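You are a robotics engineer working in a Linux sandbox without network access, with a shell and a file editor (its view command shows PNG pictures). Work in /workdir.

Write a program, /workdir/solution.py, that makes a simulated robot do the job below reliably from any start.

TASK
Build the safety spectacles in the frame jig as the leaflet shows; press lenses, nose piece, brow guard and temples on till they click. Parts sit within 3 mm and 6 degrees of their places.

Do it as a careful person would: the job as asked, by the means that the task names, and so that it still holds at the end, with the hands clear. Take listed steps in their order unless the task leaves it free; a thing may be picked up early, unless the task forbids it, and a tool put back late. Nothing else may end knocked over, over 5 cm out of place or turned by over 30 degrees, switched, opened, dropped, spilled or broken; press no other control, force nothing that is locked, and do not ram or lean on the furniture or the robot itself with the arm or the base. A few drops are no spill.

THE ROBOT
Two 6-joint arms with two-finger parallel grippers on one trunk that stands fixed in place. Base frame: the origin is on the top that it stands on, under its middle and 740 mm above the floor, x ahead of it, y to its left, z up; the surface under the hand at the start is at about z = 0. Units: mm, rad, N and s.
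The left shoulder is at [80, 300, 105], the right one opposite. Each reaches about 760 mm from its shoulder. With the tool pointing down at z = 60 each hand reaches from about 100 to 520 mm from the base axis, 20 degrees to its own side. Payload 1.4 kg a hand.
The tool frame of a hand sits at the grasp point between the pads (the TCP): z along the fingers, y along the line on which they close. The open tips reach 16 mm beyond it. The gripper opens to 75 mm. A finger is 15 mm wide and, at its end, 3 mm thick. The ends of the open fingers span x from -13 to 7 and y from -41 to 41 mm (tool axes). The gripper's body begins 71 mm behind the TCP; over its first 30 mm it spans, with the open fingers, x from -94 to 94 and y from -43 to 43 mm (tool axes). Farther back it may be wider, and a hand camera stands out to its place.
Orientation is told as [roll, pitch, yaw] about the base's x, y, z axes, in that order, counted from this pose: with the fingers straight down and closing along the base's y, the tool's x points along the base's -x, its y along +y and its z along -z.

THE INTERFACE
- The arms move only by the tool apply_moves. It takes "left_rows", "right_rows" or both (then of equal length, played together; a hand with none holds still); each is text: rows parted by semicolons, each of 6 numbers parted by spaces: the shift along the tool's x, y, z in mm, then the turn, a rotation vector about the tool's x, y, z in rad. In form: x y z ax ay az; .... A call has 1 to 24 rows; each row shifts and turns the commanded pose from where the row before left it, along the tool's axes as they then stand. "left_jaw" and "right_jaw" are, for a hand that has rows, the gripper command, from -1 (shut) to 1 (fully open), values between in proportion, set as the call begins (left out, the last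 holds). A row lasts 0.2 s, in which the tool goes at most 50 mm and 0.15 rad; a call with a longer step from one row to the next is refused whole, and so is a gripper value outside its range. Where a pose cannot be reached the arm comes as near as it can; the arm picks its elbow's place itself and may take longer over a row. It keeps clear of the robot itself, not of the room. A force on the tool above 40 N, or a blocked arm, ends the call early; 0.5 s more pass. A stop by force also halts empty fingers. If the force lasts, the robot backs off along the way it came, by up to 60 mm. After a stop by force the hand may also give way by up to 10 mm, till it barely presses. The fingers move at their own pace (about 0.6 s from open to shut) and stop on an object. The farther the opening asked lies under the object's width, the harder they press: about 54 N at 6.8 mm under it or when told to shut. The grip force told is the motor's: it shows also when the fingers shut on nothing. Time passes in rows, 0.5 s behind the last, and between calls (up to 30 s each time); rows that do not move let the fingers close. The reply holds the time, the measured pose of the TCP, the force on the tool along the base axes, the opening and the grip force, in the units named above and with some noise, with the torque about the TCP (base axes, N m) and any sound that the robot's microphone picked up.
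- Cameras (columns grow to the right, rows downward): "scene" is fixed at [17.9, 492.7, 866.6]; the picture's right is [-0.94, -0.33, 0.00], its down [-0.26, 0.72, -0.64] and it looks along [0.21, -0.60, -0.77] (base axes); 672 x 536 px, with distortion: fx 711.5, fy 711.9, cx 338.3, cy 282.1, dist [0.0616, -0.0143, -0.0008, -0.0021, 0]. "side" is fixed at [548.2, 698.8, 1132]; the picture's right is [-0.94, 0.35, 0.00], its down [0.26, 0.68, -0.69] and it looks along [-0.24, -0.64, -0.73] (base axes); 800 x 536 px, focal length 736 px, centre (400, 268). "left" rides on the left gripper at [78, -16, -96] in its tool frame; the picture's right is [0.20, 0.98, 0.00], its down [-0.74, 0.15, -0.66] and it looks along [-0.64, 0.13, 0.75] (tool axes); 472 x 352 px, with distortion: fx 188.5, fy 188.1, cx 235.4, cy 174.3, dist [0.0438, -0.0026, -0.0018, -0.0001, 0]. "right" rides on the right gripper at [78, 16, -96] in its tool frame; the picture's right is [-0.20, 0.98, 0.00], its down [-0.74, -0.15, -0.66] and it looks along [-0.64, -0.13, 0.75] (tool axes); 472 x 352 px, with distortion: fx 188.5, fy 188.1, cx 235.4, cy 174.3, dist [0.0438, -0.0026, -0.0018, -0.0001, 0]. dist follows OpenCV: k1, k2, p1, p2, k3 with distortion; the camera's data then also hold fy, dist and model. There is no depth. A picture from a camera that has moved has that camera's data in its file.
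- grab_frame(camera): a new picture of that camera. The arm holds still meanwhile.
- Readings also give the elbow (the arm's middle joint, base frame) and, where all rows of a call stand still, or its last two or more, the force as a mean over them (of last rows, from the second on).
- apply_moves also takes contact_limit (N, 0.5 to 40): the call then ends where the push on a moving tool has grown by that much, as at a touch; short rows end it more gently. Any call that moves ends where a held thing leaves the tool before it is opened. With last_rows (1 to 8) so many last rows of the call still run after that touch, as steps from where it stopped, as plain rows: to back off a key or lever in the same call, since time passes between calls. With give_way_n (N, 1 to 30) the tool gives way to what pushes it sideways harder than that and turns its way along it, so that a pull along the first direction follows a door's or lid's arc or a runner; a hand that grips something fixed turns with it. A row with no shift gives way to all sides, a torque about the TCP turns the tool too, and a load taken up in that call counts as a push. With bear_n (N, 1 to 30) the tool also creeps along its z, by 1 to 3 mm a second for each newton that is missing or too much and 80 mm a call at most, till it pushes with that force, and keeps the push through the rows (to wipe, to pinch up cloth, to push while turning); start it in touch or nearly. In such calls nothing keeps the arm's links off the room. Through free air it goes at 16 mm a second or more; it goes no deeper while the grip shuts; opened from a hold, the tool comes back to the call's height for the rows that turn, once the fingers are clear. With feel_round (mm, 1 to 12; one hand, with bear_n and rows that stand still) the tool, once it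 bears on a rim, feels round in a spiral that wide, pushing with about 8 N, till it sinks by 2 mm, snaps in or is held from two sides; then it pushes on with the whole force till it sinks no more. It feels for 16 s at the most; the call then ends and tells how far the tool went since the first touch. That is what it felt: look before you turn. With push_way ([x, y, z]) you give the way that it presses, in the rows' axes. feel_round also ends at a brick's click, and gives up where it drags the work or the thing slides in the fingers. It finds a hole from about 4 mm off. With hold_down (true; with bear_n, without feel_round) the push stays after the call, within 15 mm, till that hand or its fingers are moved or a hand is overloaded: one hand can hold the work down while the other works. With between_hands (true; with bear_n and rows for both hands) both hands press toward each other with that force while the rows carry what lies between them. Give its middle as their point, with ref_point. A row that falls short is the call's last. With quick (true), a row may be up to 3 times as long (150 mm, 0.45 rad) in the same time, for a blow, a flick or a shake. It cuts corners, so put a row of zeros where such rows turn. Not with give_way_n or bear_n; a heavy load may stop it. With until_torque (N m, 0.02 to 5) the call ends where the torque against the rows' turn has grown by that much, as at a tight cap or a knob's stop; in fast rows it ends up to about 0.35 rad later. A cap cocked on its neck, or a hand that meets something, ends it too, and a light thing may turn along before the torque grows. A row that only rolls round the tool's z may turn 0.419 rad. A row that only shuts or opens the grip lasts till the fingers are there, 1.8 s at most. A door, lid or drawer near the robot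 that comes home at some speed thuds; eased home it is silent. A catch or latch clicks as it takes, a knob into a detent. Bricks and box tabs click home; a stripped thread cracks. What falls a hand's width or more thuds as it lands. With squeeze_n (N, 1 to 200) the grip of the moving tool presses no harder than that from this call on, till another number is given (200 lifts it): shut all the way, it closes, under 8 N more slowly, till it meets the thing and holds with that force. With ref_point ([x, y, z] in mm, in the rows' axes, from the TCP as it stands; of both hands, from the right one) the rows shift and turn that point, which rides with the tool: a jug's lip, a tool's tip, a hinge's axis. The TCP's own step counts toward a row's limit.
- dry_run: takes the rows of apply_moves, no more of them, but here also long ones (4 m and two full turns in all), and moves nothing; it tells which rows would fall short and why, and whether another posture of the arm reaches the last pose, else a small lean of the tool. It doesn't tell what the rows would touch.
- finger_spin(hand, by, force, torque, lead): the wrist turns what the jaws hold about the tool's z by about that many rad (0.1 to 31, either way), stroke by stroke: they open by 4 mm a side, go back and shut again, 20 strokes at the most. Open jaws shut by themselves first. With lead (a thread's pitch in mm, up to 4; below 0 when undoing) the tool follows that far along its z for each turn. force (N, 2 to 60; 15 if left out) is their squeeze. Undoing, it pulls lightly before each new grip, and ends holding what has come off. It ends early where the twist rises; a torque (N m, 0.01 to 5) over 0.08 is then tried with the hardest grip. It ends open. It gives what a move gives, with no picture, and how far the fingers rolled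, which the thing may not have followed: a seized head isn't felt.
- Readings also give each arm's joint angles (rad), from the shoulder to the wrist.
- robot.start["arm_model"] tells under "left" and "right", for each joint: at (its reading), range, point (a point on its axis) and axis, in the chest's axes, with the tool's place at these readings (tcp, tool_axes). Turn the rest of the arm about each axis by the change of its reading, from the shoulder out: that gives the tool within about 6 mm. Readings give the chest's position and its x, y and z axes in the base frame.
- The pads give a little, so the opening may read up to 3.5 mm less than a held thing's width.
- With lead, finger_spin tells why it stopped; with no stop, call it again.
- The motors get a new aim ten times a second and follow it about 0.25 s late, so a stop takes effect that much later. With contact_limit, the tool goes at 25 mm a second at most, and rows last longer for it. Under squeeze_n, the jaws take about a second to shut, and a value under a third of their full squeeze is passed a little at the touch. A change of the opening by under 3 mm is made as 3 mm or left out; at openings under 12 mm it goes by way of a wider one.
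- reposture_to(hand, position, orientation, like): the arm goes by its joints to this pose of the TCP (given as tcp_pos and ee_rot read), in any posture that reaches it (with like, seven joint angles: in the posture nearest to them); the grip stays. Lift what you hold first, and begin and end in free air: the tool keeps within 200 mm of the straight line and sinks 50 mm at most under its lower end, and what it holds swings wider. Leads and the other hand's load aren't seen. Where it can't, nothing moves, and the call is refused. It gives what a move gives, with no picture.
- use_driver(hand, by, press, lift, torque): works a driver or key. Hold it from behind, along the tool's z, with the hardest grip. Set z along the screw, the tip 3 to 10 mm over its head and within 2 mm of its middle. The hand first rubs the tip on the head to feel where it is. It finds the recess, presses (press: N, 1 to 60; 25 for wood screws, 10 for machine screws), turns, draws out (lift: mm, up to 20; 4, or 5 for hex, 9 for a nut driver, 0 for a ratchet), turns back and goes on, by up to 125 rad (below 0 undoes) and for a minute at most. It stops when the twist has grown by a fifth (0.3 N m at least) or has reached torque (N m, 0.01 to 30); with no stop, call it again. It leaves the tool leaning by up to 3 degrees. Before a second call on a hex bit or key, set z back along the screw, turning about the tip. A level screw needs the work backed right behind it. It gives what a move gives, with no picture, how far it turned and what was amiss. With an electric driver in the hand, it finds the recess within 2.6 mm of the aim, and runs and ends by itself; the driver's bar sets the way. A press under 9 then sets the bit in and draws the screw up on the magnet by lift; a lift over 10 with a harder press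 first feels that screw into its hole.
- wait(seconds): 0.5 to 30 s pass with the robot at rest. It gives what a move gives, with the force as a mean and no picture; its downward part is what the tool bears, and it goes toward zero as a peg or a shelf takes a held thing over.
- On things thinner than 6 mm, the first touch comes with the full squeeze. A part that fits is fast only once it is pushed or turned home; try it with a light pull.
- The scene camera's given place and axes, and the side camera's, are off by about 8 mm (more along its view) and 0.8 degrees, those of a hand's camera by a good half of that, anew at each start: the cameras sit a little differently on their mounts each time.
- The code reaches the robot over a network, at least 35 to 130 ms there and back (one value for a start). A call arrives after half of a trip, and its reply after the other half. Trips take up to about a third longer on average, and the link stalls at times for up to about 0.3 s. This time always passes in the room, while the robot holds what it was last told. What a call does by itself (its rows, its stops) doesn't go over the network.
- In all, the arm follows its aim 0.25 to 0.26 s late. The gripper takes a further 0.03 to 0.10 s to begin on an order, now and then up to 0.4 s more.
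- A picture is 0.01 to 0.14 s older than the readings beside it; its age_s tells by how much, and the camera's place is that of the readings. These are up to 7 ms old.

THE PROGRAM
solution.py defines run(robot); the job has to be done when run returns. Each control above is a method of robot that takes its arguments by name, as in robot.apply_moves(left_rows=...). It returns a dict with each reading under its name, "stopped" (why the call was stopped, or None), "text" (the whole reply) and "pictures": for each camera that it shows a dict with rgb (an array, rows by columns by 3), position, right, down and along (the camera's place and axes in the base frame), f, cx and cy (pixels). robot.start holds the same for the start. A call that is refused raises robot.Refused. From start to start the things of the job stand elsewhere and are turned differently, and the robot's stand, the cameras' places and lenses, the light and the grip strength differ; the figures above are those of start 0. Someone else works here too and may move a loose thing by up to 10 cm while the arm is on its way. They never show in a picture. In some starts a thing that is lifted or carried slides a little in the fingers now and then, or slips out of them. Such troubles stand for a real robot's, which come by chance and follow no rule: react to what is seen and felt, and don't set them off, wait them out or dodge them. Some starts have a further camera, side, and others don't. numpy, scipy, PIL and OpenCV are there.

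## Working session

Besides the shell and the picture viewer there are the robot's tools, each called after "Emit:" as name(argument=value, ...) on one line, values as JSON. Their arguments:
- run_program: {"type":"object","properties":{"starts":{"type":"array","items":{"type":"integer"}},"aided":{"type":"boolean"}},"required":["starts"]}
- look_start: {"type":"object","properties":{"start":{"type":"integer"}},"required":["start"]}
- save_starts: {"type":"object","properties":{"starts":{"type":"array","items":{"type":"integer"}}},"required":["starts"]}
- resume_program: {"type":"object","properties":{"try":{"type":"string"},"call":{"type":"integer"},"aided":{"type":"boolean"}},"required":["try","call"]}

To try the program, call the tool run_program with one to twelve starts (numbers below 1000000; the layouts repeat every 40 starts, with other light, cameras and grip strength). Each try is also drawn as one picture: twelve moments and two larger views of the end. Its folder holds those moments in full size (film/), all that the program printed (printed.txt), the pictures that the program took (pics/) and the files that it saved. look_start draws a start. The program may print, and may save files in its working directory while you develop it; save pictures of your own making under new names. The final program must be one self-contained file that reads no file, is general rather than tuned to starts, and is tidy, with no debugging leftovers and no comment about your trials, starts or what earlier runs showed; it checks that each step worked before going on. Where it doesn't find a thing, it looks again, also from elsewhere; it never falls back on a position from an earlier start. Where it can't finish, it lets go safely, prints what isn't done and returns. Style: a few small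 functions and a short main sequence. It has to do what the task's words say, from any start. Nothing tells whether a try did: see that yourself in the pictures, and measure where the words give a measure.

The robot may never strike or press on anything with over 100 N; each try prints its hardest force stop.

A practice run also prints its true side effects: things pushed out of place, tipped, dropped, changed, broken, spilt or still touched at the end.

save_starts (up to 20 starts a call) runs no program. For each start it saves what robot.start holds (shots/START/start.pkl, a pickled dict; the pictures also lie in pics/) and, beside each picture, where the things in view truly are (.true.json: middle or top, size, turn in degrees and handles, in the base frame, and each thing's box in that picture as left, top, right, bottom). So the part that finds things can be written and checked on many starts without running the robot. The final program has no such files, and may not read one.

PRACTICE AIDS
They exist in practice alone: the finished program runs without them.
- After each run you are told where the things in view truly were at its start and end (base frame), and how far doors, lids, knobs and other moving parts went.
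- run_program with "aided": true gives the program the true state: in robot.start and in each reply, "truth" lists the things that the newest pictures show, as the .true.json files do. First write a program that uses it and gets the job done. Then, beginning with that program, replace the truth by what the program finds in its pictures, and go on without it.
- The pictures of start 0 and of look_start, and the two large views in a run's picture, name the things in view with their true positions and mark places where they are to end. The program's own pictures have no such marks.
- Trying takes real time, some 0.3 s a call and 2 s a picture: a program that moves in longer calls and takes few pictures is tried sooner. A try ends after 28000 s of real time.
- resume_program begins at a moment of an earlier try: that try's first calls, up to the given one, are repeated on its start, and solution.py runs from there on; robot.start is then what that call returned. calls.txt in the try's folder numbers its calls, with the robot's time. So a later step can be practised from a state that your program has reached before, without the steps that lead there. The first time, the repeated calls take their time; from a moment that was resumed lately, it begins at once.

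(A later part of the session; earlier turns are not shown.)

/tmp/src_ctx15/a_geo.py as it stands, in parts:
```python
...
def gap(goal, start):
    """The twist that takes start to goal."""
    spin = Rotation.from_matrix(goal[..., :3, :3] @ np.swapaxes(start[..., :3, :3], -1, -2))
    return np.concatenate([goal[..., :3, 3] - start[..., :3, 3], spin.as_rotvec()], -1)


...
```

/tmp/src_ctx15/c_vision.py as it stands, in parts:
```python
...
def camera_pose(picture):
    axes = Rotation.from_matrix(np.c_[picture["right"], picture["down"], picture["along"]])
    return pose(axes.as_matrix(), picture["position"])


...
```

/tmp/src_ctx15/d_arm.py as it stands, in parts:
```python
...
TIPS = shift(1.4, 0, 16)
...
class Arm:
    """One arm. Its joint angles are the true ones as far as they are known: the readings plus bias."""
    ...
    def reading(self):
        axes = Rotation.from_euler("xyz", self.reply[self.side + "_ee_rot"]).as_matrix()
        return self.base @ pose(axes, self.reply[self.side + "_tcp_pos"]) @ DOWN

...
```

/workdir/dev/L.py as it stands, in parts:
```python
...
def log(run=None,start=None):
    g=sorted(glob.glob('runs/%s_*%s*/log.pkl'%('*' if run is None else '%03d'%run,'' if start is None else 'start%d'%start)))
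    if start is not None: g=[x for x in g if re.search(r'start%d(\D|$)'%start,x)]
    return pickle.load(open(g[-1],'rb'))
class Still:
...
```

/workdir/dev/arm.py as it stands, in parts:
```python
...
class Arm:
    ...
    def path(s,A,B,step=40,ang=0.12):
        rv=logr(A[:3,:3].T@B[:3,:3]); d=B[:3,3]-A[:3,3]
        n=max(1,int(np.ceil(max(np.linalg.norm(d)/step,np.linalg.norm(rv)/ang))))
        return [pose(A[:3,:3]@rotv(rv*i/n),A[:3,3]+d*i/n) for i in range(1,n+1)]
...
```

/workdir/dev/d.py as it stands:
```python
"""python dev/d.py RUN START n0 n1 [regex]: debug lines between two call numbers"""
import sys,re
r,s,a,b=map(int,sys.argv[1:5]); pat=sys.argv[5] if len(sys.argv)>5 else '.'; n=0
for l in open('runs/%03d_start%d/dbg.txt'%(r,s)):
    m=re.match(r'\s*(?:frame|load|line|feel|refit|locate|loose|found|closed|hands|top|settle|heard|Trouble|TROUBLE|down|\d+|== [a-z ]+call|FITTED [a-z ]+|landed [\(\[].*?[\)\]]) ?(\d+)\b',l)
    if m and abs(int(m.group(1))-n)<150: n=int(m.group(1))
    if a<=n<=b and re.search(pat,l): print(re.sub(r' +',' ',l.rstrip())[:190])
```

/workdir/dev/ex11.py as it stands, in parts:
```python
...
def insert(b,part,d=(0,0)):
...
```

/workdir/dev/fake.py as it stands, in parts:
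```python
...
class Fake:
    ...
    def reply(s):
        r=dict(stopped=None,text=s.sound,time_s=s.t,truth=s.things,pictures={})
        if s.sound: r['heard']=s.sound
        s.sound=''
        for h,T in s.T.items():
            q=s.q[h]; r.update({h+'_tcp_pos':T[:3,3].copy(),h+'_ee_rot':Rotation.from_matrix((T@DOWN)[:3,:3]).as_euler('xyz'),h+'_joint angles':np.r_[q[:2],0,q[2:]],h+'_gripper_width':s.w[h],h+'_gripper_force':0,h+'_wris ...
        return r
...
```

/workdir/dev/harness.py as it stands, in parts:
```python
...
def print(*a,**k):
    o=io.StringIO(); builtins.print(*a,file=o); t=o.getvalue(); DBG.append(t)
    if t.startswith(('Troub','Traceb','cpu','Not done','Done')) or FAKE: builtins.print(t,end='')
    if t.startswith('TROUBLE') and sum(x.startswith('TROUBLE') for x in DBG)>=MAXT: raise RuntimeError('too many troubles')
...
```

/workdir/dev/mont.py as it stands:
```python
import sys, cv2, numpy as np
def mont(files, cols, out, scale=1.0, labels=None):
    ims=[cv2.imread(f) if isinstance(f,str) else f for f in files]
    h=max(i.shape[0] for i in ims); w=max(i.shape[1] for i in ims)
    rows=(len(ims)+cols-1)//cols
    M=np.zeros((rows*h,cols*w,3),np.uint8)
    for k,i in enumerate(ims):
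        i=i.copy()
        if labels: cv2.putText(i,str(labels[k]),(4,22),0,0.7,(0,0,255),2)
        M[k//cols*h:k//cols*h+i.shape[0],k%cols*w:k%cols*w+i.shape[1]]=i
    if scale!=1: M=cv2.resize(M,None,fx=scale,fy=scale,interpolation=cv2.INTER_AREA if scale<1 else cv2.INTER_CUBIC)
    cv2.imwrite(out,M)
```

```bash
cd /workdir; cat src/f_look.py
```

```text
# ---------------------------------------------------------------- looking

def hidden(bench, view, *without):
    """What the robot and the fitted parts cover in a view, but for some parts or an arm's fingers."""
    things = [(part.shape.solids, part.place) for part in bench.parts if part.fitted and part not in without]
    things += [(BASES + MAST * int(view.camera[2, 3] > 600), np.eye(4))]
    balls = []
    for arm in (bench.right, bench.left):
        things.append((finger_solids(arm.opening()) * (arm not in without) + palm_solids(arm.opening()), arm.tool()))
        things += [(arm.load.shape.solids, arm.tool() @ arm.held)] if arm.load and arm.load not in without else []
        (centres,), radii = arm.body(arm.angles(), 0)
        balls += zip(carry(inv(view.camera), centres[:21]), radii)
    mask = view.mask(things)
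    for centre, radius in balls:
        if centre[2] > 3 * radius:
            size = FINE * view.focal[0] * radius / centre[2]
            cv2.circle(mask, view.spots(centre[None])[0].astype(int), int(size), 1, -1)
    return mask


def viewpoints(bench, arm, point, distance, toward=(0, 0, -1), spread=0.35):
    """Clear joint angles from which the hand's camera sees a point over the fingers, in about the direction toward."""
    ray = np.array([-0.3, -0.06 * np.sign(arm.eye[1, 3]), 0.95])
    back = inv(pose(Rotation.align_vectors([ray], [(0, 0, 1)])[0].as_matrix(), arm.eye[:3, 3] + distance * ray))
    along = pose(Rotation.align_vectors([toward], [(0, 0.01, 1)])[0].as_matrix(), point)
    leans = sorted(bench.dice.normal(0, spread, (300, 2)), key=norm)
    angles, room = arm.solve([along @ twist(turn(z=bench.dice.uniform(0, 360)), np.r_[0, 0, 0, lean, 0]) @ back
                              for lean in leans])
    angles = angles[room > 0.08][:80]
    return angles[bench.room(arm, angles, arm.opening()) > 15] if len(angles) else angles


def look_at(bench, arm, point, distance, toward=(0, 0, -1), spread=0.35, unlike=()):
    """A view of a point from about so far, if possible from elsewhere than the views in unlike."""
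    for wider in (1, 1.15, 1.3, 1.6):
        options = viewpoints(bench, arm, point, distance * wider, toward, spread * wider ** 2)
        if len(options):
            costs = norm(options - arm.angles(), axis=1) + np.arange(len(options)) / 8
            for view in unlike:
                costs -= np.minimum(norm((arm.chain(options)[0] @ arm.eye - view.camera)[:, :3, 3], axis=1), 100) / 6
            with suppress(NoWay):
                bench.travel(arm, options[np.argmin(costs)])
                return arm.look()
    raise NoWay("no clear place to look from")


def find_eye(arm):
    """Learns where the camera truly sits from its picture of the open fingers."""
    view, opening = arm.look(), arm.opening()
    view.camera = arm.eye
    palm = view.mask([(palm_solids(opening), np.eye(4))])
    fit = fit_near(Shape(finger_solids(opening), GREY), view, palm, np.eye(4), doubt(6, 0.3), 5)
    print("eye", arm.side, fmt(fit.place), round(fit.quality, 2), fit.values[-1])  #D
    arm.eye = inv(fit.place) @ arm.eye if fit.quality > 0.7 else arm.eye
    return fit.quality > 0.7


def anchored(bench, view, mm):
    """The view, with its camera, which may be so many mm off, set right by the frame if that shows well."""
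    bench.note_frame(flat(bench.frame))
    fit = fit_near(FRAME, view, hidden(bench, view), bench.frame, doubt(mm, 0.8), mm)
    print("  anchor", bench.robot.n, fmt(fit.place, bench.frame), round(fit.quality, 2), fit.counts)  #D
    if fit.quality > 0.55 and fit.counts[0] > 120:
        view.camera = bench.frame @ inv(fit.place) @ view.camera
    return view


def fixed_views(bench):
    for camera in sorted(set(bench.robot.start["pictures"]) - {"left", "right"}):
        picture = bench.robot.grab_frame(camera=camera)["pictures"][camera]
        view = View(picture, camera_pose(picture))
        yield view if bench.frame is None else anchored(bench, view, 15)


def overviews(bench, near=None):
    """Views of the bench: of a point from the right hand, from the fixed cameras, then of one place after another."""
    views = []
    for _ in range(0 if near is None else 3):
        with suppress(NoWay):
            views.append(look_at(bench, bench.right, near, 210, unlike=views))
            yield views[-1]
    if bench.frame is not None:
        bench.park(bench.right)
    yield from fixed_views(bench)
    for reach, bearing in product((260, 400, 170), (25, -15, 55, 5, -45, 40)):
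        point = np.r_[bench.right.pivots[0, :2], 0] + carry(turn(z=bearing), (reach, 0, 0))
        with suppress(NoWay):
            yield look_at(bench, bench.right, point, 250)


def spot_frame(bench, view):
    fits = spot(view, hidden(bench, view), FRAME, UPRIGHT, lambda point: 100 < point[0] < 480 and abs(point[1]) < 500)
    return fits[0].place if fits and fits[0].quality > 0.6 and fits[0].misfit < 0.12 else None


def find_frame(bench):
    for view in overviews(bench):
        place = spot_frame(bench, view)
        if place is not None:
            bench.frame = flat(place)
            return
    raise Trouble("the frame is not to be seen")


def calibrate(bench, arm, count, distance):
    """Learns the errors of an arm's joint readings from views of the frame; the right arm also fixes its place."""
    seen, used, first = arm.seen, [arm.angles()] + [readings for readings, _ in arm.seen], flat(bench.frame)
    scales = np.r_[[0.04] * 6, 2, 2, 2, [20, 20, 0.05] if arm is bench.right else [0.1, 0.1, 0.001]]

    def adopt(values):
        arm.bias, bench.frame = values[:6], twist(first, np.r_[values[9:11], 0, 0, 0, values[11]])
        arm.move_base(shift(*(arm.home - arm.tool(arm.zero + arm.bias) - arm.base)[:3, 3] + values[6:9]))

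    def misses(shares):
        adopt(shares * scales)
        cameras = arm.chain([readings + arm.bias for readings, _ in seen])[0] @ arm.eye
        steps = gap(cameras @ np.array([local for _, local in seen]) @ shift(z=25), bench.frame @ shift(z=25))
        return np.r_[(steps * [1, 1, 1, 150, 100, 150]).ravel(), shares]

    for attempt in range(count + 8):
        options = viewpoints(bench, arm, carry(bench.frame, (0, 0, 25)), distance + 10 * attempt % 70, spread=0.45)
        if len(options):
            novelty = norm((options[:, None] - used) * [3, 2, 2, 2, 2, 1], axis=2).min(1)
            used.append(options[np.argmax(novelty) if seen else 0])
            bench.travel(arm, used[-1])
            view = arm.look()
            guess = bench.frame if len(seen) > 1 else spot_frame(bench, view)
            fit = fit_near(FRAME, view, hidden(bench, view), bench.frame if guess is None else guess, doubt(15, 5), 6)
            print("cal", fmt(fit.place, bench.frame), round(fit.quality, 2), fit.counts, fit.values[-1].round(2))  #D
            if fit.quality > 0.7 and fit.counts[0] > 150:
                seen.append((arm.angles() - arm.bias, inv(view.camera) @ fit.place))
                result = least_squares(misses, np.zeros(12), loss="soft_l1").x
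                adopt(result * scales)
        if len(seen) >= count:
            print("bias", arm.side, arm.bias * 1e3, arm.base[:3, 3], fmt(bench.frame), np.std(misses(result)[:-12].reshape(-1, 6), 0))  #D
            return
    raise Trouble("the frame is not to be seen from the hand")


def known_things(bench, part, view):
    """What in a view is known not to be a part that is looked for."""
    others = [other for other in bench.parts if other.place is not None and other is not part]
    things = [(other.shape.solids, shift(*step) @ other.place)
              for other in others for step in around(4)[:7 if other.shape is TEMPLE else 1]]
    alike = part.shape is TEMPLE or part.shape.paint is BLACK and not part.handled
    return hidden(bench, view, part) | view.mask(things + [(FRAME.solids, bench.frame)] * alike)


def lately_at(part, point):
    return part.last_at is not None and norm((point - part.last_at)[:2]) < 130


def on_bench(bench, part, point):
    """Whether a point is where a part may be."""
    x, y, _ = carry(inv(bench.frame), point)
    taken = abs(x) < 95 and abs(y) < 45 or point[0] < 140  # by the jig or the robot
    inside = (-280 if part.stands() else -340) < x < 335 and -330 < y < 210
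    return (inside or lately_at(part, point)) and not (taken and part.stands())


def spot_part(bench, part, view, kind):
    """Fits of a kind of part to what in a view may be the part."""
    return spot(view, known_things(bench, part, view), kind.shape, kind.ways_to_lie(), partial(on_bench, bench, part))


def sighting(bench, part, view, shunned):
    """Roughly where a view shows a part, away from shunned points, or None. Where it fell, a poor likeness will do."""
    for fit in spot_part(bench, part, view, part):
        middle = carry(fit.place, part.shape.middle)
        if ((fit.quality > 0.45 and fit.misfit < 0.13 or part.handled and lately_at(part, middle) and fit.quality > 0.3)
                and all(norm((middle - point)[:2]) > 25 for point in shunned)):
            print("found", bench.robot.n, part.name, middle, round(fit.quality, 2), round(fit.misfit, 3))  #D
            return fit.place
    return None


def search(bench, parts, shunned=()):
    """Finds roughly where parts are. It looks first where one was last seen, or beside its twin."""
    def standing_twins(part):
        return [twin.middle() for twin in bench.twins(part) if twin.place is not None and twin.stands()]

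    missing = [part for part in parts if part.place is None]
    hints = [hint for part in missing for hint in [part.last_at] + standing_twins(part) if hint is not None]
    for view in overviews(bench, hints[0] if hints else None) if missing else ():
        for part in missing:
            bench.note(part, sighting(bench, part, view, [*shunned, *standing_twins(part)]))
        missing = [part for part in missing if part.place is None]
        if not missing:
            return
    for part in missing:
        part.misses += 1
        part.handled |= part.misses > 2  # it may have fallen off its board
    if missing:
        raise Trouble("not to be seen: " + ", ".join(part.name for part in missing))


def refit(bench, view, part, place, doubts, mm=2.5):
    fit = fit_near(part.shape, view, hidden(bench, view, part), place, doubts, mm)
    print("  refit", bench.robot.n, part.name, fit.values[:6] * DEG, round(fit.quality, 2), fit.counts, fit.values[-1].round(2))  #D
    snap(bench, [view], part, fit.place)  #D
    return fit


def same_patch(patch, view, cover, shape):
    """The patch in another view that shows the same thing, in a list that is empty if there is none."""
    eye = patch.view.camera[:3, 3]
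    line = eye + np.outer(np.linspace(0, 70, 30) - eye[2], patch.ray / patch.ray[2]) - view.camera[:3, 3]

    def miss(other):
        return norm(np.cross(line, other.ray), axis=1).min() / shape.size + abs(np.log(other.span / patch.span)) / 10

    others = sorted(patches(view, cover, shape, lambda point: True), key=miss)
    return [other for other in others[:1] if miss(other) < 0.3]


def look_over(bench, part, place, spread=0.35, unlike=()):
    """A close view of a part at a place, from above. A thin part is seen from its side too, a long one across."""
    middle = carry(place, part.shape.middle)
    side = place[:3, 0] * np.sign(place[1, 0] + place[0, 0] / 3) * (not part.crown and abs(place[2, 0]) < 0.5)
    if part.shape is TEMPLE and unlike and abs(place[2, 2]) < 0.7:
        side = np.cross(place[:3, 2], UP)
        side *= np.sign(side @ (middle - unlike[-1].camera[:3, 3]))
    view = look_at(bench, bench.right, middle, max(150, 1.45 * part.shape.size), -UP - 0.7 * side, spread, unlike)
    return anchored(bench, view, 4) if part.handled and norm(middle - bench.frame[:3, 3]) < 140 else view


def fit_loose(bench, part, fits):
    """The fit of a part to the patch of the first of some fits and to a view from elsewhere. It may lean on things."""
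    shape, first = part.shape, fits[0].patch
    view = look_over(bench, part, fits[0].place, 0.45, [first.view])
    cover = known_things(bench, part, view)

    def fitted(guess, doubts, only=None):
        middle, back = shift(*carry(guess, shape.middle)), shift(*-carry(guess, shape.middle)) @ guess
        sights = sights_of(shape, first.view, first.hidden, lambda values: twist(middle, values) @ back)
        sights += sights_of(shape, view, cover, lambda values: twist(twist(middle, values), values[6:]) @ back)
        sights = [sight for sight in sights if only in (None, sight.shape.paint)]
        return Fit(sights, np.r_[doubts, doubt(1, 0.5)], (6, 4, 3, 2, 2))

    pair = [first] + same_patch(first, view, cover, shape)
    guesses = [lay(shape, rest, pair, bench.dice)[0][1] for rest in part.ways_to_lie()]
    leaning = [fitted(guess, doubt(8, 20)) for guess in guesses + [fit.place for fit in fits[:2]] + [part.place]]
    leaning = sorted(leaning, key=lambda fit: -fit.score * (carry(fit.place, shape.points)[:, 2].min() > -4))
    lying = [fitted(part.settled(fit.place), doubt([8, 8, 2], [1, 1, 15])) for fit in leaning[:2] + fits[:1]]
    fit = max(lying + leaning[:1], key=lambda fit: fit.score * (1.15 if fit in lying else 1))
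    if [sight.shape.paint for sight in fit.sights] == [BLACK, WHITE] * 2:  # a lens: its side blurs its outline
        label = fitted(fit.place, doubt(8, 0.3), WHITE)
        print("   label", label.values[:3], label.qualities)  #D
        fit.place = label.place if label.qualities.min() > 0.7 else fit.place
    print("  loose", bench.robot.n, part.name, len(pair), carry(fit.place, part.shape.middle), fit.place[2, :3], fit.qualities, [round(f.score) for f in lying], [round(f.score) for f in leaning])  #D
    snap(bench, [first.view, view], part, fit.place)  #D
    return fit


def close_look(bench, part, kind, view):
    """The fit of a kind of part to a view of where the part should be, or None."""
    def way(fit):
        return norm(carry(fit.place, kind.shape.middle) - part.middle())

    if part.lost and part.shape is TEMPLE:  # on its tongue it is seen nearly end on, and dark on the dark frame
        seat = bench.frame @ part.seat
        fit = refit(bench, view, part, seat, doubt([1.5, 1.5, 2], 3))
        if fit.qualities.min() > 0.6 and apart(fit.place, seat)[0] < 5:
            return fit
    reach = 130 if not part.stands() else 90 if part.shape is TEMPLE else 60
    fits = [fit for fit in spot_part(bench, part, view, kind) if way(fit) < reach]
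    print("locate", bench.robot.n, kind.name, " ".join(f"{f.quality:.2f}/{f.misfit:.3f}/{f.counts[0]}" for f in fits))  #D
    if part.stands():
        fits.sort(key=lambda fit: fit.misfit - (fit.quality + fit.share) / 8 + way(fit) / 400)
        fit = max((refit(bench, view, kind, kind.settled(guess), doubt([5, 5, 1.5], [1, 1, 5]))
                   for guess in [fit.place for fit in fits[:1]] + [part.place]), key=lambda fit: fit.score)
    elif fits:
        fit = fit_loose(bench, kind, fits)
    else:
        return None
    return fit if fit.share > 0.55 or part.stands() and fit.quality > 0.62 else None


def socket_down(bench, part):
    """The nose piece's pose with its two like faces told apart: the lower one has the dark socket."""
    normal = part.place[:3, 2] * np.sign(part.place[:3, 2] @ (bench.right.pivots[0] + 900 * UP - part.middle()))
    views = []
    for _ in range(4):
        views.append(look_at(bench, bench.right, part.middle(), 140, -UP - normal, 0.25, views))
        place = refit(bench, views[-1], part, part.place, doubt(2, 2)).place
        camera = carry(inv(place), views[-1].camera[:3, 3]) - 6 * UP
        if abs(camera[2]) > 0.4 * norm(camera):
            face = carry(place, list(product((-4.2, 0, 4.2), (-1.5, 0, 1.5), [12 * (camera[2] > 0)])))
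            rim, middle, other_rim = views[-1].colours(views[-1].project(face).reshape(3, 3, 2))[..., 1].mean(1)
            print("  socket", bench.robot.n, camera / norm(camera), rim, middle, other_rim)  #D
            flipped = (middle < 0.75 * min(rim, other_rim)) == (camera[2] > 0)
            return part.place @ shift(z=12) @ turn(y=180) if flipped else part.place
    return part.place


def locate(bench, part):
    """Finds from close by just how a part lies; where it is not, searches again."""
    shunned, views, seat = [], [], bench.frame @ part.seat
    part.lost = part.last_at is not None and norm((part.last_at - seat[:3, 3])[:2]) < 45
    if part.lost and part.place is None:
        part.place = seat
    for _ in range(12):
        if part.place is None:
            search(bench, [part], shunned)
        try:
            views.append(look_over(bench, part, part.place, unlike=views))
        except NoWay:
            shunned, views, part.place = shunned + [part.middle()], [], None
            continue
        kinds = [part] + [twin for twin in bench.twins(part)
                          if twin.shape is not part.shape and not (twin.handled or part.handled)]
        fits = {kind: close_look(bench, part, kind, views[-1]) for kind in kinds}
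        kind = max(kinds, key=lambda kind: fits[kind].score if fits[kind] else 0)
        if kind is not part:
            part.place, views = kind.place, []
        if fits[kind]:
            bench.note(kind, fits[kind].place)
            kind.last_at = kind.middle() * [1, 1, 0]
            if kind is part:
                return
        elif len(views) > 3 and part.stands() and part.last_at is not None:  # it has left its board
            part.handled, views = True, []
        elif len(views) > 1 + 2 * part.stands():
            shunned, views, part.place = shunned + [part.middle()], [], None
    raise Trouble(f"the {part.name} is not to be seen from close by")


FIRM, IN_HAND, SLID = doubt(0.6, 0.5), doubt([2, 0.7, 2], [0.7, 2, 0.7]), doubt([6, 0.7, 6], [0.7, 15, 0.7])


def slid(held, step):
    """The pose in the tool of a part that has slid about the fingertips."""
    return twist(TIPS, step) @ inv(TIPS) @ held


def sight_frame(bench, view):
    """Notes how the frame, with the parts that are fast on it, lies as the right hand has it before it."""
    guess, fast = flat(bench.frame), [part for part in bench.parts if part.fitted and part.crown]
    sights = [Sight(FRAME, view, hidden(bench, view) | view.mask([(JIG_STOPS, guess)]), partial(twist, guess))]

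    def where(k, values):
        return twist(guess, values) @ shift(*values[6 + 2 * k:8 + 2 * k]) @ fast[k].seat

    for k, part in enumerate(fast):
        cover = hidden(bench, view, *bench.parts[:max(bench.parts.index(part) + 1, 2)])
        sights.append(Sight(part.shape.faces[0][-1], view, cover, partial(where, k)))
    doubts = np.r_[doubt([3, 3, 1.5], [0.5, 0.5, 1]), [0.5] * 2 * len(fast)]
    fit = Fit(sights, doubts, (7, 5, 3, 2, 2))
    fit = fit if fit.share > 0.75 else max(fit, best_fit(sights, doubts, around(3)[1:]), key=lambda fit: fit.score)
    print("  frame", bench.robot.n, fmt(fit.place), round(fit.share, 2), fit.qualities, fit.counts, fit.values[6:6 + 2 * len(fast)])  #D
    if max(fit.share, fit.quality - 0.2) < 0.45:
        snap(bench, [view], None, bench.frame, "lost")  #D
        raise Trouble("the frame is not in its place")
    bench.note_frame(fit.place)


def seen_home(bench, part):
    """Whether a look from one place or another, over the frame's middle, shows a part in its seat."""
    views, outward = [], bench.frame[:3, 0] * np.sign(part.seat[0, 3])
    for _ in range(4):
        views.append(look_at(bench, bench.right, part.middle(), 160, 0.8 * outward - UP, unlike=views))
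        sight_frame(bench, views[-1])
        fit = refit(bench, views[-1], part, part.place, doubt([1, 1, 2], 1.5))
        if (fit.qualities > (0.5, 0.6)).any() and fit.counts.sum() > 40 and apart(fit.place, part.place)[0] < 4:
            return True
    return False


def sight_load(bench, view, touching=False):
    """Notes how the part sits in the right hand. Its touch on the peg or rim tells the depth that a picture doesn't."""
    part, held, tool = bench.right.load, bench.right.held, bench.right.tool()
    sights = sights_of(part.shape, view, hidden(bench, view, part), lambda values: tool @ slid(held, values))

    def felt(values):
        feet = carry(inv(bench.frame @ part.seat) @ sights[0].where(values), part.feet)
        return (feet[:, 2].min() - part.entry) / 0.3 * touching

    fit = Fit(sights, FIRM * ([4, 1, 4, 1, 1, 1] if touching else 1), (2, 2, 2), felt=felt)
    for doubts, tilts, gain in ((IN_HAND, [0], 1.2), (SLID, (-0.25, 0, 0.25), 1.8)):
        if fit.qualities[0 if part.shape is TEMPLE else -1] < 0.7:
            starts = [(x, 0, z, 0, tilt, 0) for x, z, tilt in product((-4, 0, 4), (-2, 2), tilts)]
            moved = best_fit(sights, doubts, starts, felt=felt)
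            print("   moved?", moved.values[:6] * DEG, moved.qualities, moved.counts, round(moved.score / (fit.score + 1), 2))  #D
            better = moved.score > gain * fit.score and moved.share > np.clip(fit.share + 0.15, 0.4, 0.55)
            if better and (part.shape.paint is not BLACK or moved.qualities[-1] > 0.75):  # a lens is told by its label
                fit = moved
    bench.right.held = slid(held, fit.values)
    print("  load", bench.robot.n, "touch" * bool(touching), fit.values[:6] * DEG, fit.qualities, fit.counts, fit.values[6:], "off", fmt(fit.place, bench.frame @ part.seat))  #D
    snap(bench, [view], part, fit.place, "touch" * bool(touching))  #D


def feel_eye(bench):
    """Learns how far the right fingertips are from their camera by touching the frame's brow with them."""
    arm, brow = bench.right, shift(47, 20, FRAME_TOP) @ turn(z=90) @ DOWN
    arm.jaws(0)
    bench.travel(arm, arm.hover(bench.frame @ brow @ inv(TIPS), TIPS, 20))
    arm.nudge(arm.hover(bench.frame @ brow @ inv(TIPS), TIPS, 12))
    sight_frame(bench, arm.look())
    arm.line_up(TIPS, bench.frame @ brow, 1)
    found = arm.feel(TIPS, FRAME_TOP + 3, FRAME_TOP - 9)
    sight_frame(bench, arm.look())
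    local = inv(bench.frame) @ arm.tool()
    arm.rise(40)
    bench.open(arm, 75)
    if not found:
        raise Trouble("the frame is not to be felt")
    ray = (TIPS - arm.eye)[:3, 3]
    arm.eye = shift(*ray * ((local @ lowest_tip(local))[2, 3] - FRAME_TOP) / (local[2, :3] @ ray)) @ arm.eye
    print("felt eye", fmt(local @ TIPS)[:3], local[2, :3])  #D


def sight_hands(bench, part, giver, mm, degrees):
    """Learns from both hands' cameras how a part sits in the giver's hand and how the hands stand to each other."""
    right, left, held = bench.right, bench.left, giver.held
    views, tools = {arm: arm.look() for arm in (right, left)}, {arm: arm.tool() for arm in (right, left)}
    tips = tools[left] @ TIPS

    def error(values):
        return twist(tips, values[6:]) @ inv(tips)

    def seen(owner, looker, local):
        """Where the camera of one hand, taken to be where it is read, sees what rides with either hand."""
        def where(values):
            moves = {right: np.eye(4), left: error(values)}
            return inv(moves[looker]) @ moves[owner] @ tools[owner] @ local(values)
        return where

    sights = [sight for arm, view in views.items() for sight in
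              sights_of(part.shape, view, hidden(bench, view, part), seen(giver, arm, partial(slid, held)))]
    sights += [Sight(Shape(finger_solids(arm.opening()), GREY, 2.5), views[other], hidden(bench, views[other], arm),
                     seen(arm, other, lambda values: np.eye(4))) for arm, other in ((right, left), (left, right))]
    doubts = np.r_[doubt([2, 0.1, 2], [0.2, 2, 0.2]), doubt(mm, degrees)]
    fit = best_fit(sights, doubts, [np.r_[np.zeros(6), step] for step in around(mm)])
    print("  hands", bench.robot.n, "slid", fit.values[:6] * DEG, "left", fit.values[6:12] * DEG, fit.qualities, fit.counts)  #D
    if fit.qualities[:-2].max() < 0.5 or mm > 3 and fit.qualities[-2:].max() < 0.5:
        raise Trouble(f"the {part.name} is not as expected in the hand")
    giver.held = slid(held, fit.values)
    left.move_base(error(fit.values))
    views[left].camera = error(fit.values) @ views[left].camera  #D
    snap(bench, views.values(), part, giver.tool() @ giver.held, "hands")  #D
```

```bash
cd /workdir; python dev/d.py 035 31 128 192 'feel|top|settle|closed' | cut -c1-170; grep -h "^  top" runs/03[345]_*/dbg.txt | awk '{printf "%s ", $4}'; echo; grep "felt eye\|^bias right" runs/035_*/dbg.txt | cut -c1-200; python dev/sn.py 035 31 zoom=3 130 139 147 156 187 195 201 208
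```

```text
 feel 135 30.44 23.9 30.42 [-1.6, -1.3, 3.3]
 top 135 True 4.25
 feel 152 29.91 23.3 29.9 [0.1, -1.1, 3.9]
 top 152 True 4.35
 settle 160 2.55
 settle 162 3.09
 settle 164 3.41
 closed 165 right 0.0 miss [ 0.67 0.53 -3.57 -0.69 -0.16 -0.27]
 feel 183 30.61 24.9 30.39 [-0.9, -2.4, 2.7]
 top 183 True 3.22
 settle 190 1.91
 closed 192 right 34.0 miss [-0.59 -0.16 -1.83 -0.11 -0.17 -0.61]
1.14 -0.13 -1.9 2.3 1.1 -2.1 2.07 1.37 -0.76 1.27 0.8 0.31 2.99 0.54 -1.7 -1.62 1.85 0.09 -2.48 1.07 0.95 -0.35 -1.6 2.52 1.32 -0.82 -2.92 2.8 0.62 0.34 0.52 -4.07 2.2 2.37 0.09 -1.21 1.54 0.36 -2.84 2.95 1.18 2.03 4.46 4.11 2.19 0.38 2.8 0.55 2.37 0.32 -5.72 2.26 0.65 -1.34 -3.13 1.56 1.18 -2.42 1.82 1.94 0.86 -1.26 0.77 1.08 1.21 1.15 0.85 -2.14 2.16 0.54 -1.66 4.25 4.35 3.22 1.98 3.28 1.79 0.26 -1.68 1.81 -0.04 -1.68 1.48 -1.15 -2.13 0.91 0.33 -2.03 1.07 0.51 -0.66 2.28 0.89 -1.48 0.9 0.81 0.27 1.09 2.06 0.19 1.26 -1.58 2.11 0.41 -1.89 1.35 0.12 -0.73 -0.7 
runs/035_start27/dbg.txt:bias right [  4.71  -7.28  51.26  21.14  22.24 -21.  ] [16.53  3.41  7.31] [ 352.12 -184.16    0.      0.      0.    -89.53] [1.65 0.67 0.57 0.82 0.85 0.35]
runs/035_start27/dbg.txt:felt eye [46.84 19.4  27.68] [ 0.03 -0.01 -1.  ]
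runs/035_start27/dbg.txt:bias right [  5.67   1.61  27.17  40.    23.18 -12.79] [15.42  2.72  3.24] [ 351.37 -184.24    0.      0.      0.    -89.97] [1.58 0.68 0.85 0.73 0.8  0.56]
runs/035_start31/dbg.txt:bias right [  4.98   2.56   6.88 -59.23  -4.94  15.68] [-12.81  -3.25   3.96] [350.88 -86.13   0.     0.     0.   -89.7 ] [0.5  0.66 0.51 0.46 1.43 0.3 ]
runs/035_start31/dbg.txt:felt eye [46.99 19.95 27.49] [-0.    0.02 -1.  ]
runs/035_start31/dbg.txt:bias right [  1.23   5.39   1.19 -59.19  -3.98  15.53] [-14.12  -1.91   2.54] [351.45 -85.12   0.     0.     0.   -89.86] [0.43 0.68 0.53 0.59 1.22 0.37]
runs/035_start41/dbg.txt:bias right [  2.01  -1.06  11.11  22.89 -10.51  14.76] [ 7.8  -3.1   1.16] [ 351.35 -184.43    0.      0.      0.    -89.57] [1.98 0.73 0.74 0.39 0.66 0.46]
runs/035_start41/dbg.txt:felt eye [45.76 20.65 27.98] [ 0.  0. -1.]
runs/035_start41/dbg.txt:bias right [ 3.53 -0.08 -4.32 38.14 -8.65 14.12] [ 8.18 -3.16 -3.13] [ 350.73 -184.43    0.      0.      0.    -89.41] [1.82 0.79 0.71 0.41 0.7  0.51]
runs/035_start42/dbg.txt:bias right [  9.93  -1.66  15.36  85.23  30.46 -12.88] [23.61  2.72 -2.07] [ 353.39 -186.36    0.     -0.     -0.    -90.82] [1.3  0.79 1.17 0.48 0.59 0.72]
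runs/035_start42/dbg.txt:felt eye [45.28 19.64 27.48] [ 0.01  0.03 -1.  ]
runs/035_start42/dbg.txt:bias right [  4.26  -6.79  15.33  86.58  29.37 -21.21] [23.94  4.74 -3.77] [ 353.15 -185.8     0.     -0.     -0.    -90.75] [1.68 0.82 0.91 0.46 0.56 0.6 ]
runs/035_start43/dbg.txt:bias right [ -5.3    2.08   7.25 -27.87 -10.91  -9.6 ] [-5.02 -0.17  3.24] [351.92 -84.87   0.    -0.    -0.   -90.05] [0.91 1.09 0.45 0.78 0.87 0.27]
runs/035_start43/dbg.txt:felt eye [46.77 19.94 27.52] [ 0.01  0.   -1.  ]
runs/035_start43/dbg.txt:bias right [ -0.6    2.93   0.99 -24.38  -8.37 -11.48] [-5.69 -0.81  1.48] [350.44 -83.35   0.     0.     0.   -89.59] [1.   0.96 0.69 0.69 0.91 0.5 ]
runs/035_start44/dbg.txt:bias right [ -1.46  -7.71  12.79   0.4   18.64 -41.84] [4.85 0.68 1.52] [ 353.1  -289.61    0.     -0.     -0.    -90.98] [0.87 0.98 0.3  0.39 0.76 0.2 ]
runs/035_start44/dbg.txt:felt eye [46.88 19.66 27.65] [ 0.    0.01 -1.  ]
runs/035_start44/dbg.txt:bias right [ -1.05  -5.81   4.89   6.67  17.61 -48.56] [ 4.21  1.26 -0.92] [ 352.36 -288.3     0.     -0.     -0.    -90.55] [1.15 0.93 0.36 0.41 0.64 0.26]
runs/035_start45/dbg.txt:bias right [ -2.95   0.54  13.62   6.43 -56.02   7.6 ] [ 4.5  -8.55  1.08] [349.78 -86.14   0.     0.     0.   -88.99] [1.08 0.58 0.65 0.32 0.41 0.6 ]
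runs/035_start45/dbg.txt:felt eye [47.13 19.21 27.84] [ 0.01  0.   -1.  ]
runs/035_start45/dbg.txt:bias right [  4.99   4.86  12.29   4.01 -55.42  10.36] [  3.72 -11.3    1.46] [346.86 -85.94   0.     0.     0.   -88.63] [1.52 0.72 1.   0.4  0.58 0.7 ]
runs/035_start60/dbg.txt:bias right [  2.28   3.07  18.67  34.54 -14.25  21.92] [12.3  -3.83  3.52] [350.02 -85.13   0.     0.     0.   -89.63] [1.08 0.86 0.72 0.38 0.62 0.26]
runs/035_start60/dbg.txt:felt eye [46.1  19.85 28.  ] [ 0.  0. -1.]
runs/035_start60/dbg.txt:bias right [  4.22   0.95  13.47  43.   -13.23  23.05] [13.2  -4.42  0.6 ] [349.91 -85.74   0.     0.     0.   -89.63] [1.16 0.78 0.85 0.44 0.74 0.37]
runs/035_start64/dbg.txt:bias right [-13.57  -0.03  35.32   2.54 -17.71 -28.49] [8.43 2.85 7.39] [352.14 -84.32   0.     0.     0.   -89.5 ] [1.21 0.94 1.1  0.81 1.47 0.32]
runs/035_start64/dbg.txt:felt eye [46.99 20.77 28.92] [ 0.  0. -1.]
runs/035_start64/dbg.txt:bias right [ -2.91   5.1   29.93   4.89 -20.56 -24.21] [ 7.71 -1.33  5.97] [348.89 -85.14   0.     0.     0.   -89.12] [1.74 1.57 1.33 1.1  1.3  0.55]
runs/035_start73/dbg.txt:bias right [ -1.51  -0.17  10.28 -19.3  -19.75 -54.6 ] [-1.88 -0.87  2.35] [351.28 -85.53   0.     0.     0.   -89.8 ] [0.59 0.77 0.57 0.55 0.52 0.35]
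runs/035_start73/dbg.txt:felt eye [46.58 20.5  27.54] [ 0.01  0.01 -1.  ]
runs/035_start73/dbg.txt:bias right [  2.68   2.37   3.78 -14.52 -19.19 -55.59] [-1.88 -2.12  1.11] [350.25 -84.62   0.     0.     0.   -89.48] [0.81 1.16 0.69 0.49 0.45 0.32]
```

View /workdir/v/s.png

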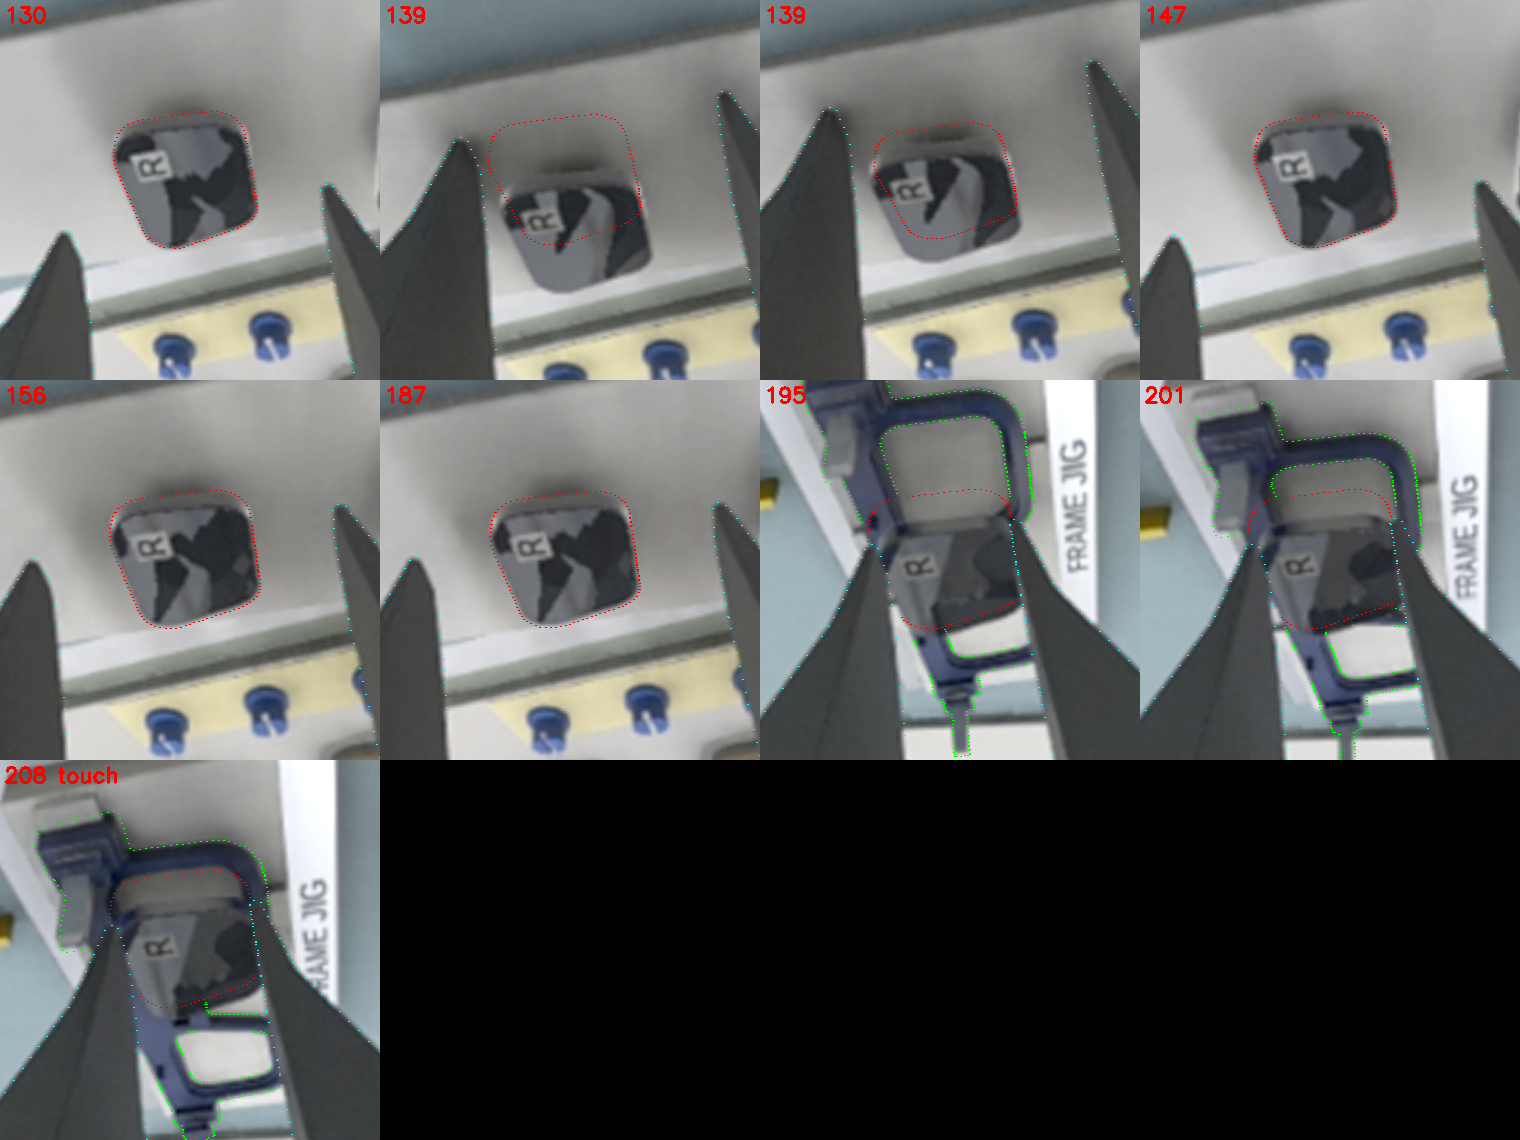

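```bash
cd /workdir; cat > /tmp/o.py <<'E'
import sys; sys.path.insert(0,'dev')
from L import *
L=log(int(sys.argv[1]),int(sys.argv[2])); a,b=int(sys.argv[3]),int(sys.argv[4])
for e in L:
    if 'rep' in e and a<=e.get('n',0)<=b:
        r=e['rep']
        if 'right_tcp_pos' not in r: print(e['n'],e['kind']); continue
        rows=e['kw'].get('right_rows','')
        print(e['n'],e['kind'][:5],len(rows.split(';')) if rows else '',r['time_s'],r['right_tcp_pos'],np.array(r['right_joint angles'])[[0,1,3,4,5,6]].round(3).tolist(),r['right_wrist_force'],r['right_gripper_width'],r['stopped'] or '', r.get('heard') or '', r['pictures']['right'].get('age_s') if e['kind']=='grab_frame' and 'right' in r['pictures'] else '')
E
cp /tmp/o.py dev/raw.py; python dev/raw.py 35 31 127 167
```

```text
127 repos  249.7 [331.4, 72.4, 49.5] [0.806, 0.517, 1.529, 0.782, 1.45, 1.293] [-1.3, -0.6, -1.0] 75.0   
128 apply 4 251.1 [331.1, 72.5, 49.6] [0.806, 0.517, 1.529, 0.782, 1.45, 1.293] [-0.2, 0.2, -0.2] 64.0   
129 apply 16 255.0 [309.5, 102.1, 62.8] [1.031, 0.897, 0.764, 1.323, 1.517, -0.384] [-2.4, -3.6, -0.5] 64.0   
130 grab_frame
131 repos  256.3 [309.6, 101.3, 62.9] [1.03, 0.895, 0.768, 1.323, 1.517, -0.391] [-1.2, -0.7, -0.2] 64.0   
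132 apply 4 257.7 [309.6, 101.2, 62.9] [1.03, 0.895, 0.77, 1.323, 1.515, -0.391] [0.3, -0.5, -0.3] 0.0   
133 apply 4 259.1 [315.5, 116.4, 52.0] [1.033, 1.093, 0.44, 1.477, 1.508, -0.389] [-0.6, -2.1, -0.4] 0.0   
134 apply 5 260.7 [315.6, 115.3, 48.0] [1.033, 1.096, 0.447, 1.473, 1.51, -0.389] [-1.2, -0.5, 1.6] 0.0   
135 apply 2 261.7 [315.9, 115.8, 48.0] [1.033, 1.11, 0.421, 1.485, 1.51, -0.389] [-1.6, -1.3, 3.3] 0.0   
136 apply 7 263.7 [317.5, 117.2, 53.4] [1.031, 1.112, 0.394, 1.497, 1.508, -0.389] [0.1, 0.5, -1.0] 0.0   
137 apply 4 265.1 [317.3, 117.0, 52.8] [1.031, 1.11, 0.4, 1.496, 1.51, -0.389] [0.7, -0.1, -0.6] 64.2   
138 apply 5 266.7 [306.7, 95.8, 42.9] [1.028, 0.941, 0.764, 1.342, 1.51, -0.394] [-0.9, -1.5, -0.7] 64.2   
139 grab_frame
140 apply 4 269.0 [306.0, 93.4, 60.6] [1.026, 0.956, 0.667, 1.431, 1.51, -0.394] [-2.3, -3.7, -1.5] 64.2   
141 apply 24 276.0 [339.9, 70.9, 59.3] [0.714, 0.88, 0.929, 1.408, 1.225, 1.461] [0.2, -0.6, 1.2] 64.2   
142 apply 1 276.8 [341.9, 72.7, 57.4] [0.714, 0.88, 0.937, 1.389, 1.225, 1.459] [1.3, 0.8, 1.2] 64.2   
143 grab_frame
144 repos  281.8 [341.6, 72.8, 57.0] [0.714, 0.88, 0.937, 1.389, 1.225, 1.459] [-0.3, 0.3, -0.5] 64.2   
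145 apply 4 283.1 [341.4, 72.9, 57.1] [0.714, 0.88, 0.935, 1.391, 1.225, 1.459] [-0.6, 0.0, -0.3] 75.0   
146 apply 19 287.9 [312.0, 100.8, 62.8] [1.025, 0.904, 0.75, 1.333, 1.51, -0.393] [-2.2, -3.1, -0.9] 75.0   
147 grab_frame
148 repos  289.2 [312.8, 101.4, 62.9] [1.023, 0.901, 0.757, 1.325, 1.51, -0.398] [0.7, 0.4, 0.1] 75.0   
149 apply 4 290.6 [312.9, 101.1, 62.9] [1.023, 0.901, 0.759, 1.325, 1.508, -0.398] [1.8, 0.9, 1.1] 0.0   
150 apply 4 292.0 [316.3, 116.8, 50.8] [1.033, 1.093, 0.442, 1.471, 1.51, -0.382] [0.4, -0.8, 0.6] 0.0   
151 apply 5 293.6 [315.1, 114.3, 47.5] [1.031, 1.082, 0.476, 1.459, 1.511, -0.382] [-0.5, 0.0, 3.5] 0.0   
152 apply 2 294.6 [315.6, 114.6, 47.5] [1.031, 1.091, 0.459, 1.468, 1.51, -0.382] [0.1, -1.1, 3.9] 0.0   
153 apply 7 296.6 [316.8, 115.1, 53.5] [1.03, 1.086, 0.445, 1.475, 1.51, -0.382] [0.7, 0.0, -0.7] 0.0   
154 apply 4 297.9 [316.4, 114.4, 52.7] [1.03, 1.077, 0.466, 1.466, 1.51, -0.382] [1.6, 1.1, -0.3] 75.0   
155 apply 5 299.5 [310.3, 97.2, 48.1] [1.025, 0.953, 0.726, 1.361, 1.511, -0.401] [-0.3, -2.4, -1.2] 75.0   
156 grab_frame
157 apply 4 301.3 [309.7, 95.0, 47.9] [1.023, 0.955, 0.721, 1.374, 1.511, -0.401] [-1.5, -2.5, -1.6] 75.0   
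158 apply 4 302.7 [311.1, 96.9, 47.9] [1.021, 0.951, 0.726, 1.361, 1.51, -0.401] [0.2, 0.3, -0.9] 75.0   
159 apply 4 304.1 [309.9, 98.6, 48.4] [1.023, 0.951, 0.724, 1.36, 1.501, -0.4] [-0.1, 0.6, -1.2] 75.0   
160 apply 3 305.3 [309.6, 98.3, 47.2] [1.023, 0.953, 0.724, 1.36, 1.501, -0.4] [-0.7, -0.9, 0.4] 75.0   
161 apply 4 306.7 [310.4, 98.4, 51.0] [1.021, 0.942, 0.73, 1.356, 1.499, -0.4] [1.5, 1.9, 0.3] 75.0   
162 apply 5 308.3 [310.1, 97.3, 47.7] [1.021, 0.944, 0.738, 1.353, 1.501, -0.4] [-0.2, 0.8, 1.7] 75.0   
163 apply 4 309.7 [309.8, 97.7, 50.6] [1.021, 0.937, 0.742, 1.349, 1.499, -0.4] [0.4, 1.9, 1.1] 75.0   
164 apply 5 311.3 [309.8, 97.4, 48.0] [1.021, 0.944, 0.738, 1.353, 1.501, -0.4] [0.3, 0.5, 0.9] 75.0   
165 apply 4 312.7 [309.9, 97.7, 48.1] [1.021, 0.946, 0.735, 1.354, 1.501, -0.4] [-0.4, -1.6, -0.5] 0.0   
166 apply 4 314.3 [309.9, 97.7, 48.2] [1.021, 0.946, 0.735, 1.354, 1.501, -0.4] [0.2, -0.7, -0.4] 49.6   
167 apply 5 315.9 [308.8, 91.9, 65.9] [1.018, 0.963, 0.634, 1.457, 1.501, -0.408] [-2.2, -3.4, -1.7] 49.6   
```

```bash
cd /workdir; cat > /tmp/o.py <<'E'
import sys; sys.path.insert(0,'dev')
from L import *
allm=[]
for st in (31,60,64,27,41,42):
    L=log(35,st); a=Arm(Still(L[0]['rep']),'right'); last=None
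    for e in L[1:]:
        if 'rep' not in e: continue
        r=e['rep']
        if 'right_tcp_pos' in r: a.reply=r
        if e['kind']=='grab_frame' and e['kw']['camera']=='right':
            p=r['pictures']['right']; T=camera_pose(p)@inv(a.eye); d=gap(T@TIPS,a.reading()@TIPS)*DEG
            allm.append(norm(d[:3]))
            if norm(d[:3])>1.5: print(st,e['n'],d,list(r.keys()) if st==31 else '', a.reply['right_joint angles'][3])
print(np.percentile(allm,[50,75,90,97,99]))
E
python /tmp/o.py
```

```text
31 12 [ 0.18  1.84 -0.3   0.17 -0.26 -0.05] ['stopped', 'text', 'taken', 'truth', 'pictures'] 2.244
31 63 [ 0.48  1.66  0.36  0.14 -0.25  0.15] ['stopped', 'text', 'taken', 'truth', 'pictures'] 2.032
31 88 [ 0.48  1.67  0.01  0.11 -0.28 -0.21] ['stopped', 'text', 'taken', 'truth', 'pictures'] 1.84
31 139 [-0.28 -1.13 -1.22 -0.44  0.08  0.06] ['stopped', 'text', 'taken', 'truth', 'pictures'] 0.764
31 195 [ 1.03  1.18  0.01  0.08 -0.25  0.22] ['stopped', 'text', 'taken', 'truth', 'pictures'] 1.665
31 318 [ 1.23  1.03  0.37  0.1  -0.23  0.  ] ['stopped', 'text', 'taken', 'truth', 'pictures'] 1.442
31 322 [ 1.3   1.31  0.25  0.05 -0.28  0.02] ['stopped', 'text', 'taken', 'truth', 'pictures'] 1.459
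31 343 [ 0.5   2.02  0.13  0.28 -0.31  0.03] ['stopped', 'text', 'taken', 'truth', 'pictures'] 1.88
31 347 [ 1.19  1.61  0.25  0.15 -0.23  0.04] ['stopped', 'text', 'taken', 'truth', 'pictures'] 1.766
60 320 [-1.02 -0.78 -1.4  -0.2  -0.06 -0.05]  1.548
64 19 [-1.7   0.13 -0.56 -0.1   0.06  0.01]  2.269
64 22 [-1.36  1.33  0.73 -0.15  0.29 -0.13]  1.286
64 26 [-0.15 -0.74  1.34 -0.04 -0.13 -0.11]  2.206
64 30 [-1.89  0.33  0.29 -0.22 -0.01  0.15]  1.895
64 51 [-1.65  0.87  0.23 -0.1  -0.02 -0.08]  2.442
64 65 [-0.86  1.3  -0.23 -0.16  0.11  0.09]  1.677
64 68 [-1.39  0.98 -0.03 -0.22  0.11 -0.06]  1.518
64 74 [-1.08  0.88 -0.69 -0.18  0.17  0.14]  1.871
64 77 [-1.57  1.31 -0.58 -0.07  0.09 -0.11]  2.183
64 80 [-0.9   1.03 -0.8  -0.1  -0.03 -0.28]  2.358
64 95 [-0.08 -1.44  0.69 -0.14 -0.23 -0.1 ]  1.447
64 176 [-1.99  0.61 -0.27 -0.16  0.01  0.01]  1.155
64 197 [-0.6   1.54  0.62 -0.07  0.09  0.02]  1.574
64 200 [-1.08  1.46  0.24 -0.12  0.19 -0.02]  1.576
64 204 [-0.99  1.18  0.43 -0.05  0.14  0.01]  1.578
64 210 [-1.01  1.07  0.37 -0.1   0.22  0.04]  1.578
64 240 [-1.45  2.23  2.03  0.24  0.11  0.02]  0.785
64 251 [-1.54  0.63 -0.33 -0.27  0.18  0.02]  0.738
64 389 [-0.13  1.9  -0.11  0.08  0.05  0.  ]  1.312
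64 421 [-0.87  1.46  0.07 -0.    0.15  0.01]  1.456
27 14 [-1.   -1.14 -0.03  0.02 -0.21  0.09]  2.22
27 79 [ 1.37 -1.39  0.41 -0.1  -0.18 -0.  ]  2.37
27 393 [ 1.62 -0.5   0.06  0.13 -0.32 -0.03]  1.892
27 601 [-1.26 -0.07 -1.64  0.04  0.44 -0.03]  1.326
41 14 [ 1.63  0.15 -0.13 -0.09 -0.13  0.2 ]  2.447
41 67 [ 1.51 -0.46  0.1  -0.14  0.    0.18]  1.656
41 82 [ 1.65  0.14  0.24 -0.08 -0.39  0.03]  1.443
41 172 [ 1.74  0.19  0.35 -0.09 -0.1   0.04]  1.435
41 212 [ 1.67 -0.23 -0.25  0.03 -0.11 -0.11]  1.848
41 308 [ 2.02  0.45 -0.08  0.04 -0.19  0.1 ]  2.047
41 363 [ 1.75 -0.09 -0.32  0.03 -0.09 -0.02]  1.642
41 409 [ 1.76  0.09  0.31 -0.05 -0.15  0.02]  2.468
42 25 [ 0.14 -1.51 -0.27 -0.03  0.12  0.07]  2.602
42 28 [-1.04 -1.12 -0.51  0.04 -0.06 -0.11]  1.803
42 65 [ 1.1  -1.36 -0.14 -0.23  0.11 -0.03]  1.435
42 72 [ 1.43 -1.56 -0.3  -0.12 -0.08  0.03]  2.025
42 75 [ 1.14 -1.2  -0.08 -0.17 -0.02  0.18]  2.115
42 96 [ 0.01 -1.55 -0.26  0.03  0.09  0.  ]  1.276
42 204 [-0.88 -1.37 -0.54 -0.04 -0.01 -0.09]  1.67
42 247 [ 1.6  -0.39  0.26 -0.04 -0.07 -0.05]  1.854
42 526 [ 1.16 -0.89 -0.36 -0.2  -0.03 -0.21]  1.639
[0.75 1.14 1.42 1.77 2.03]
```

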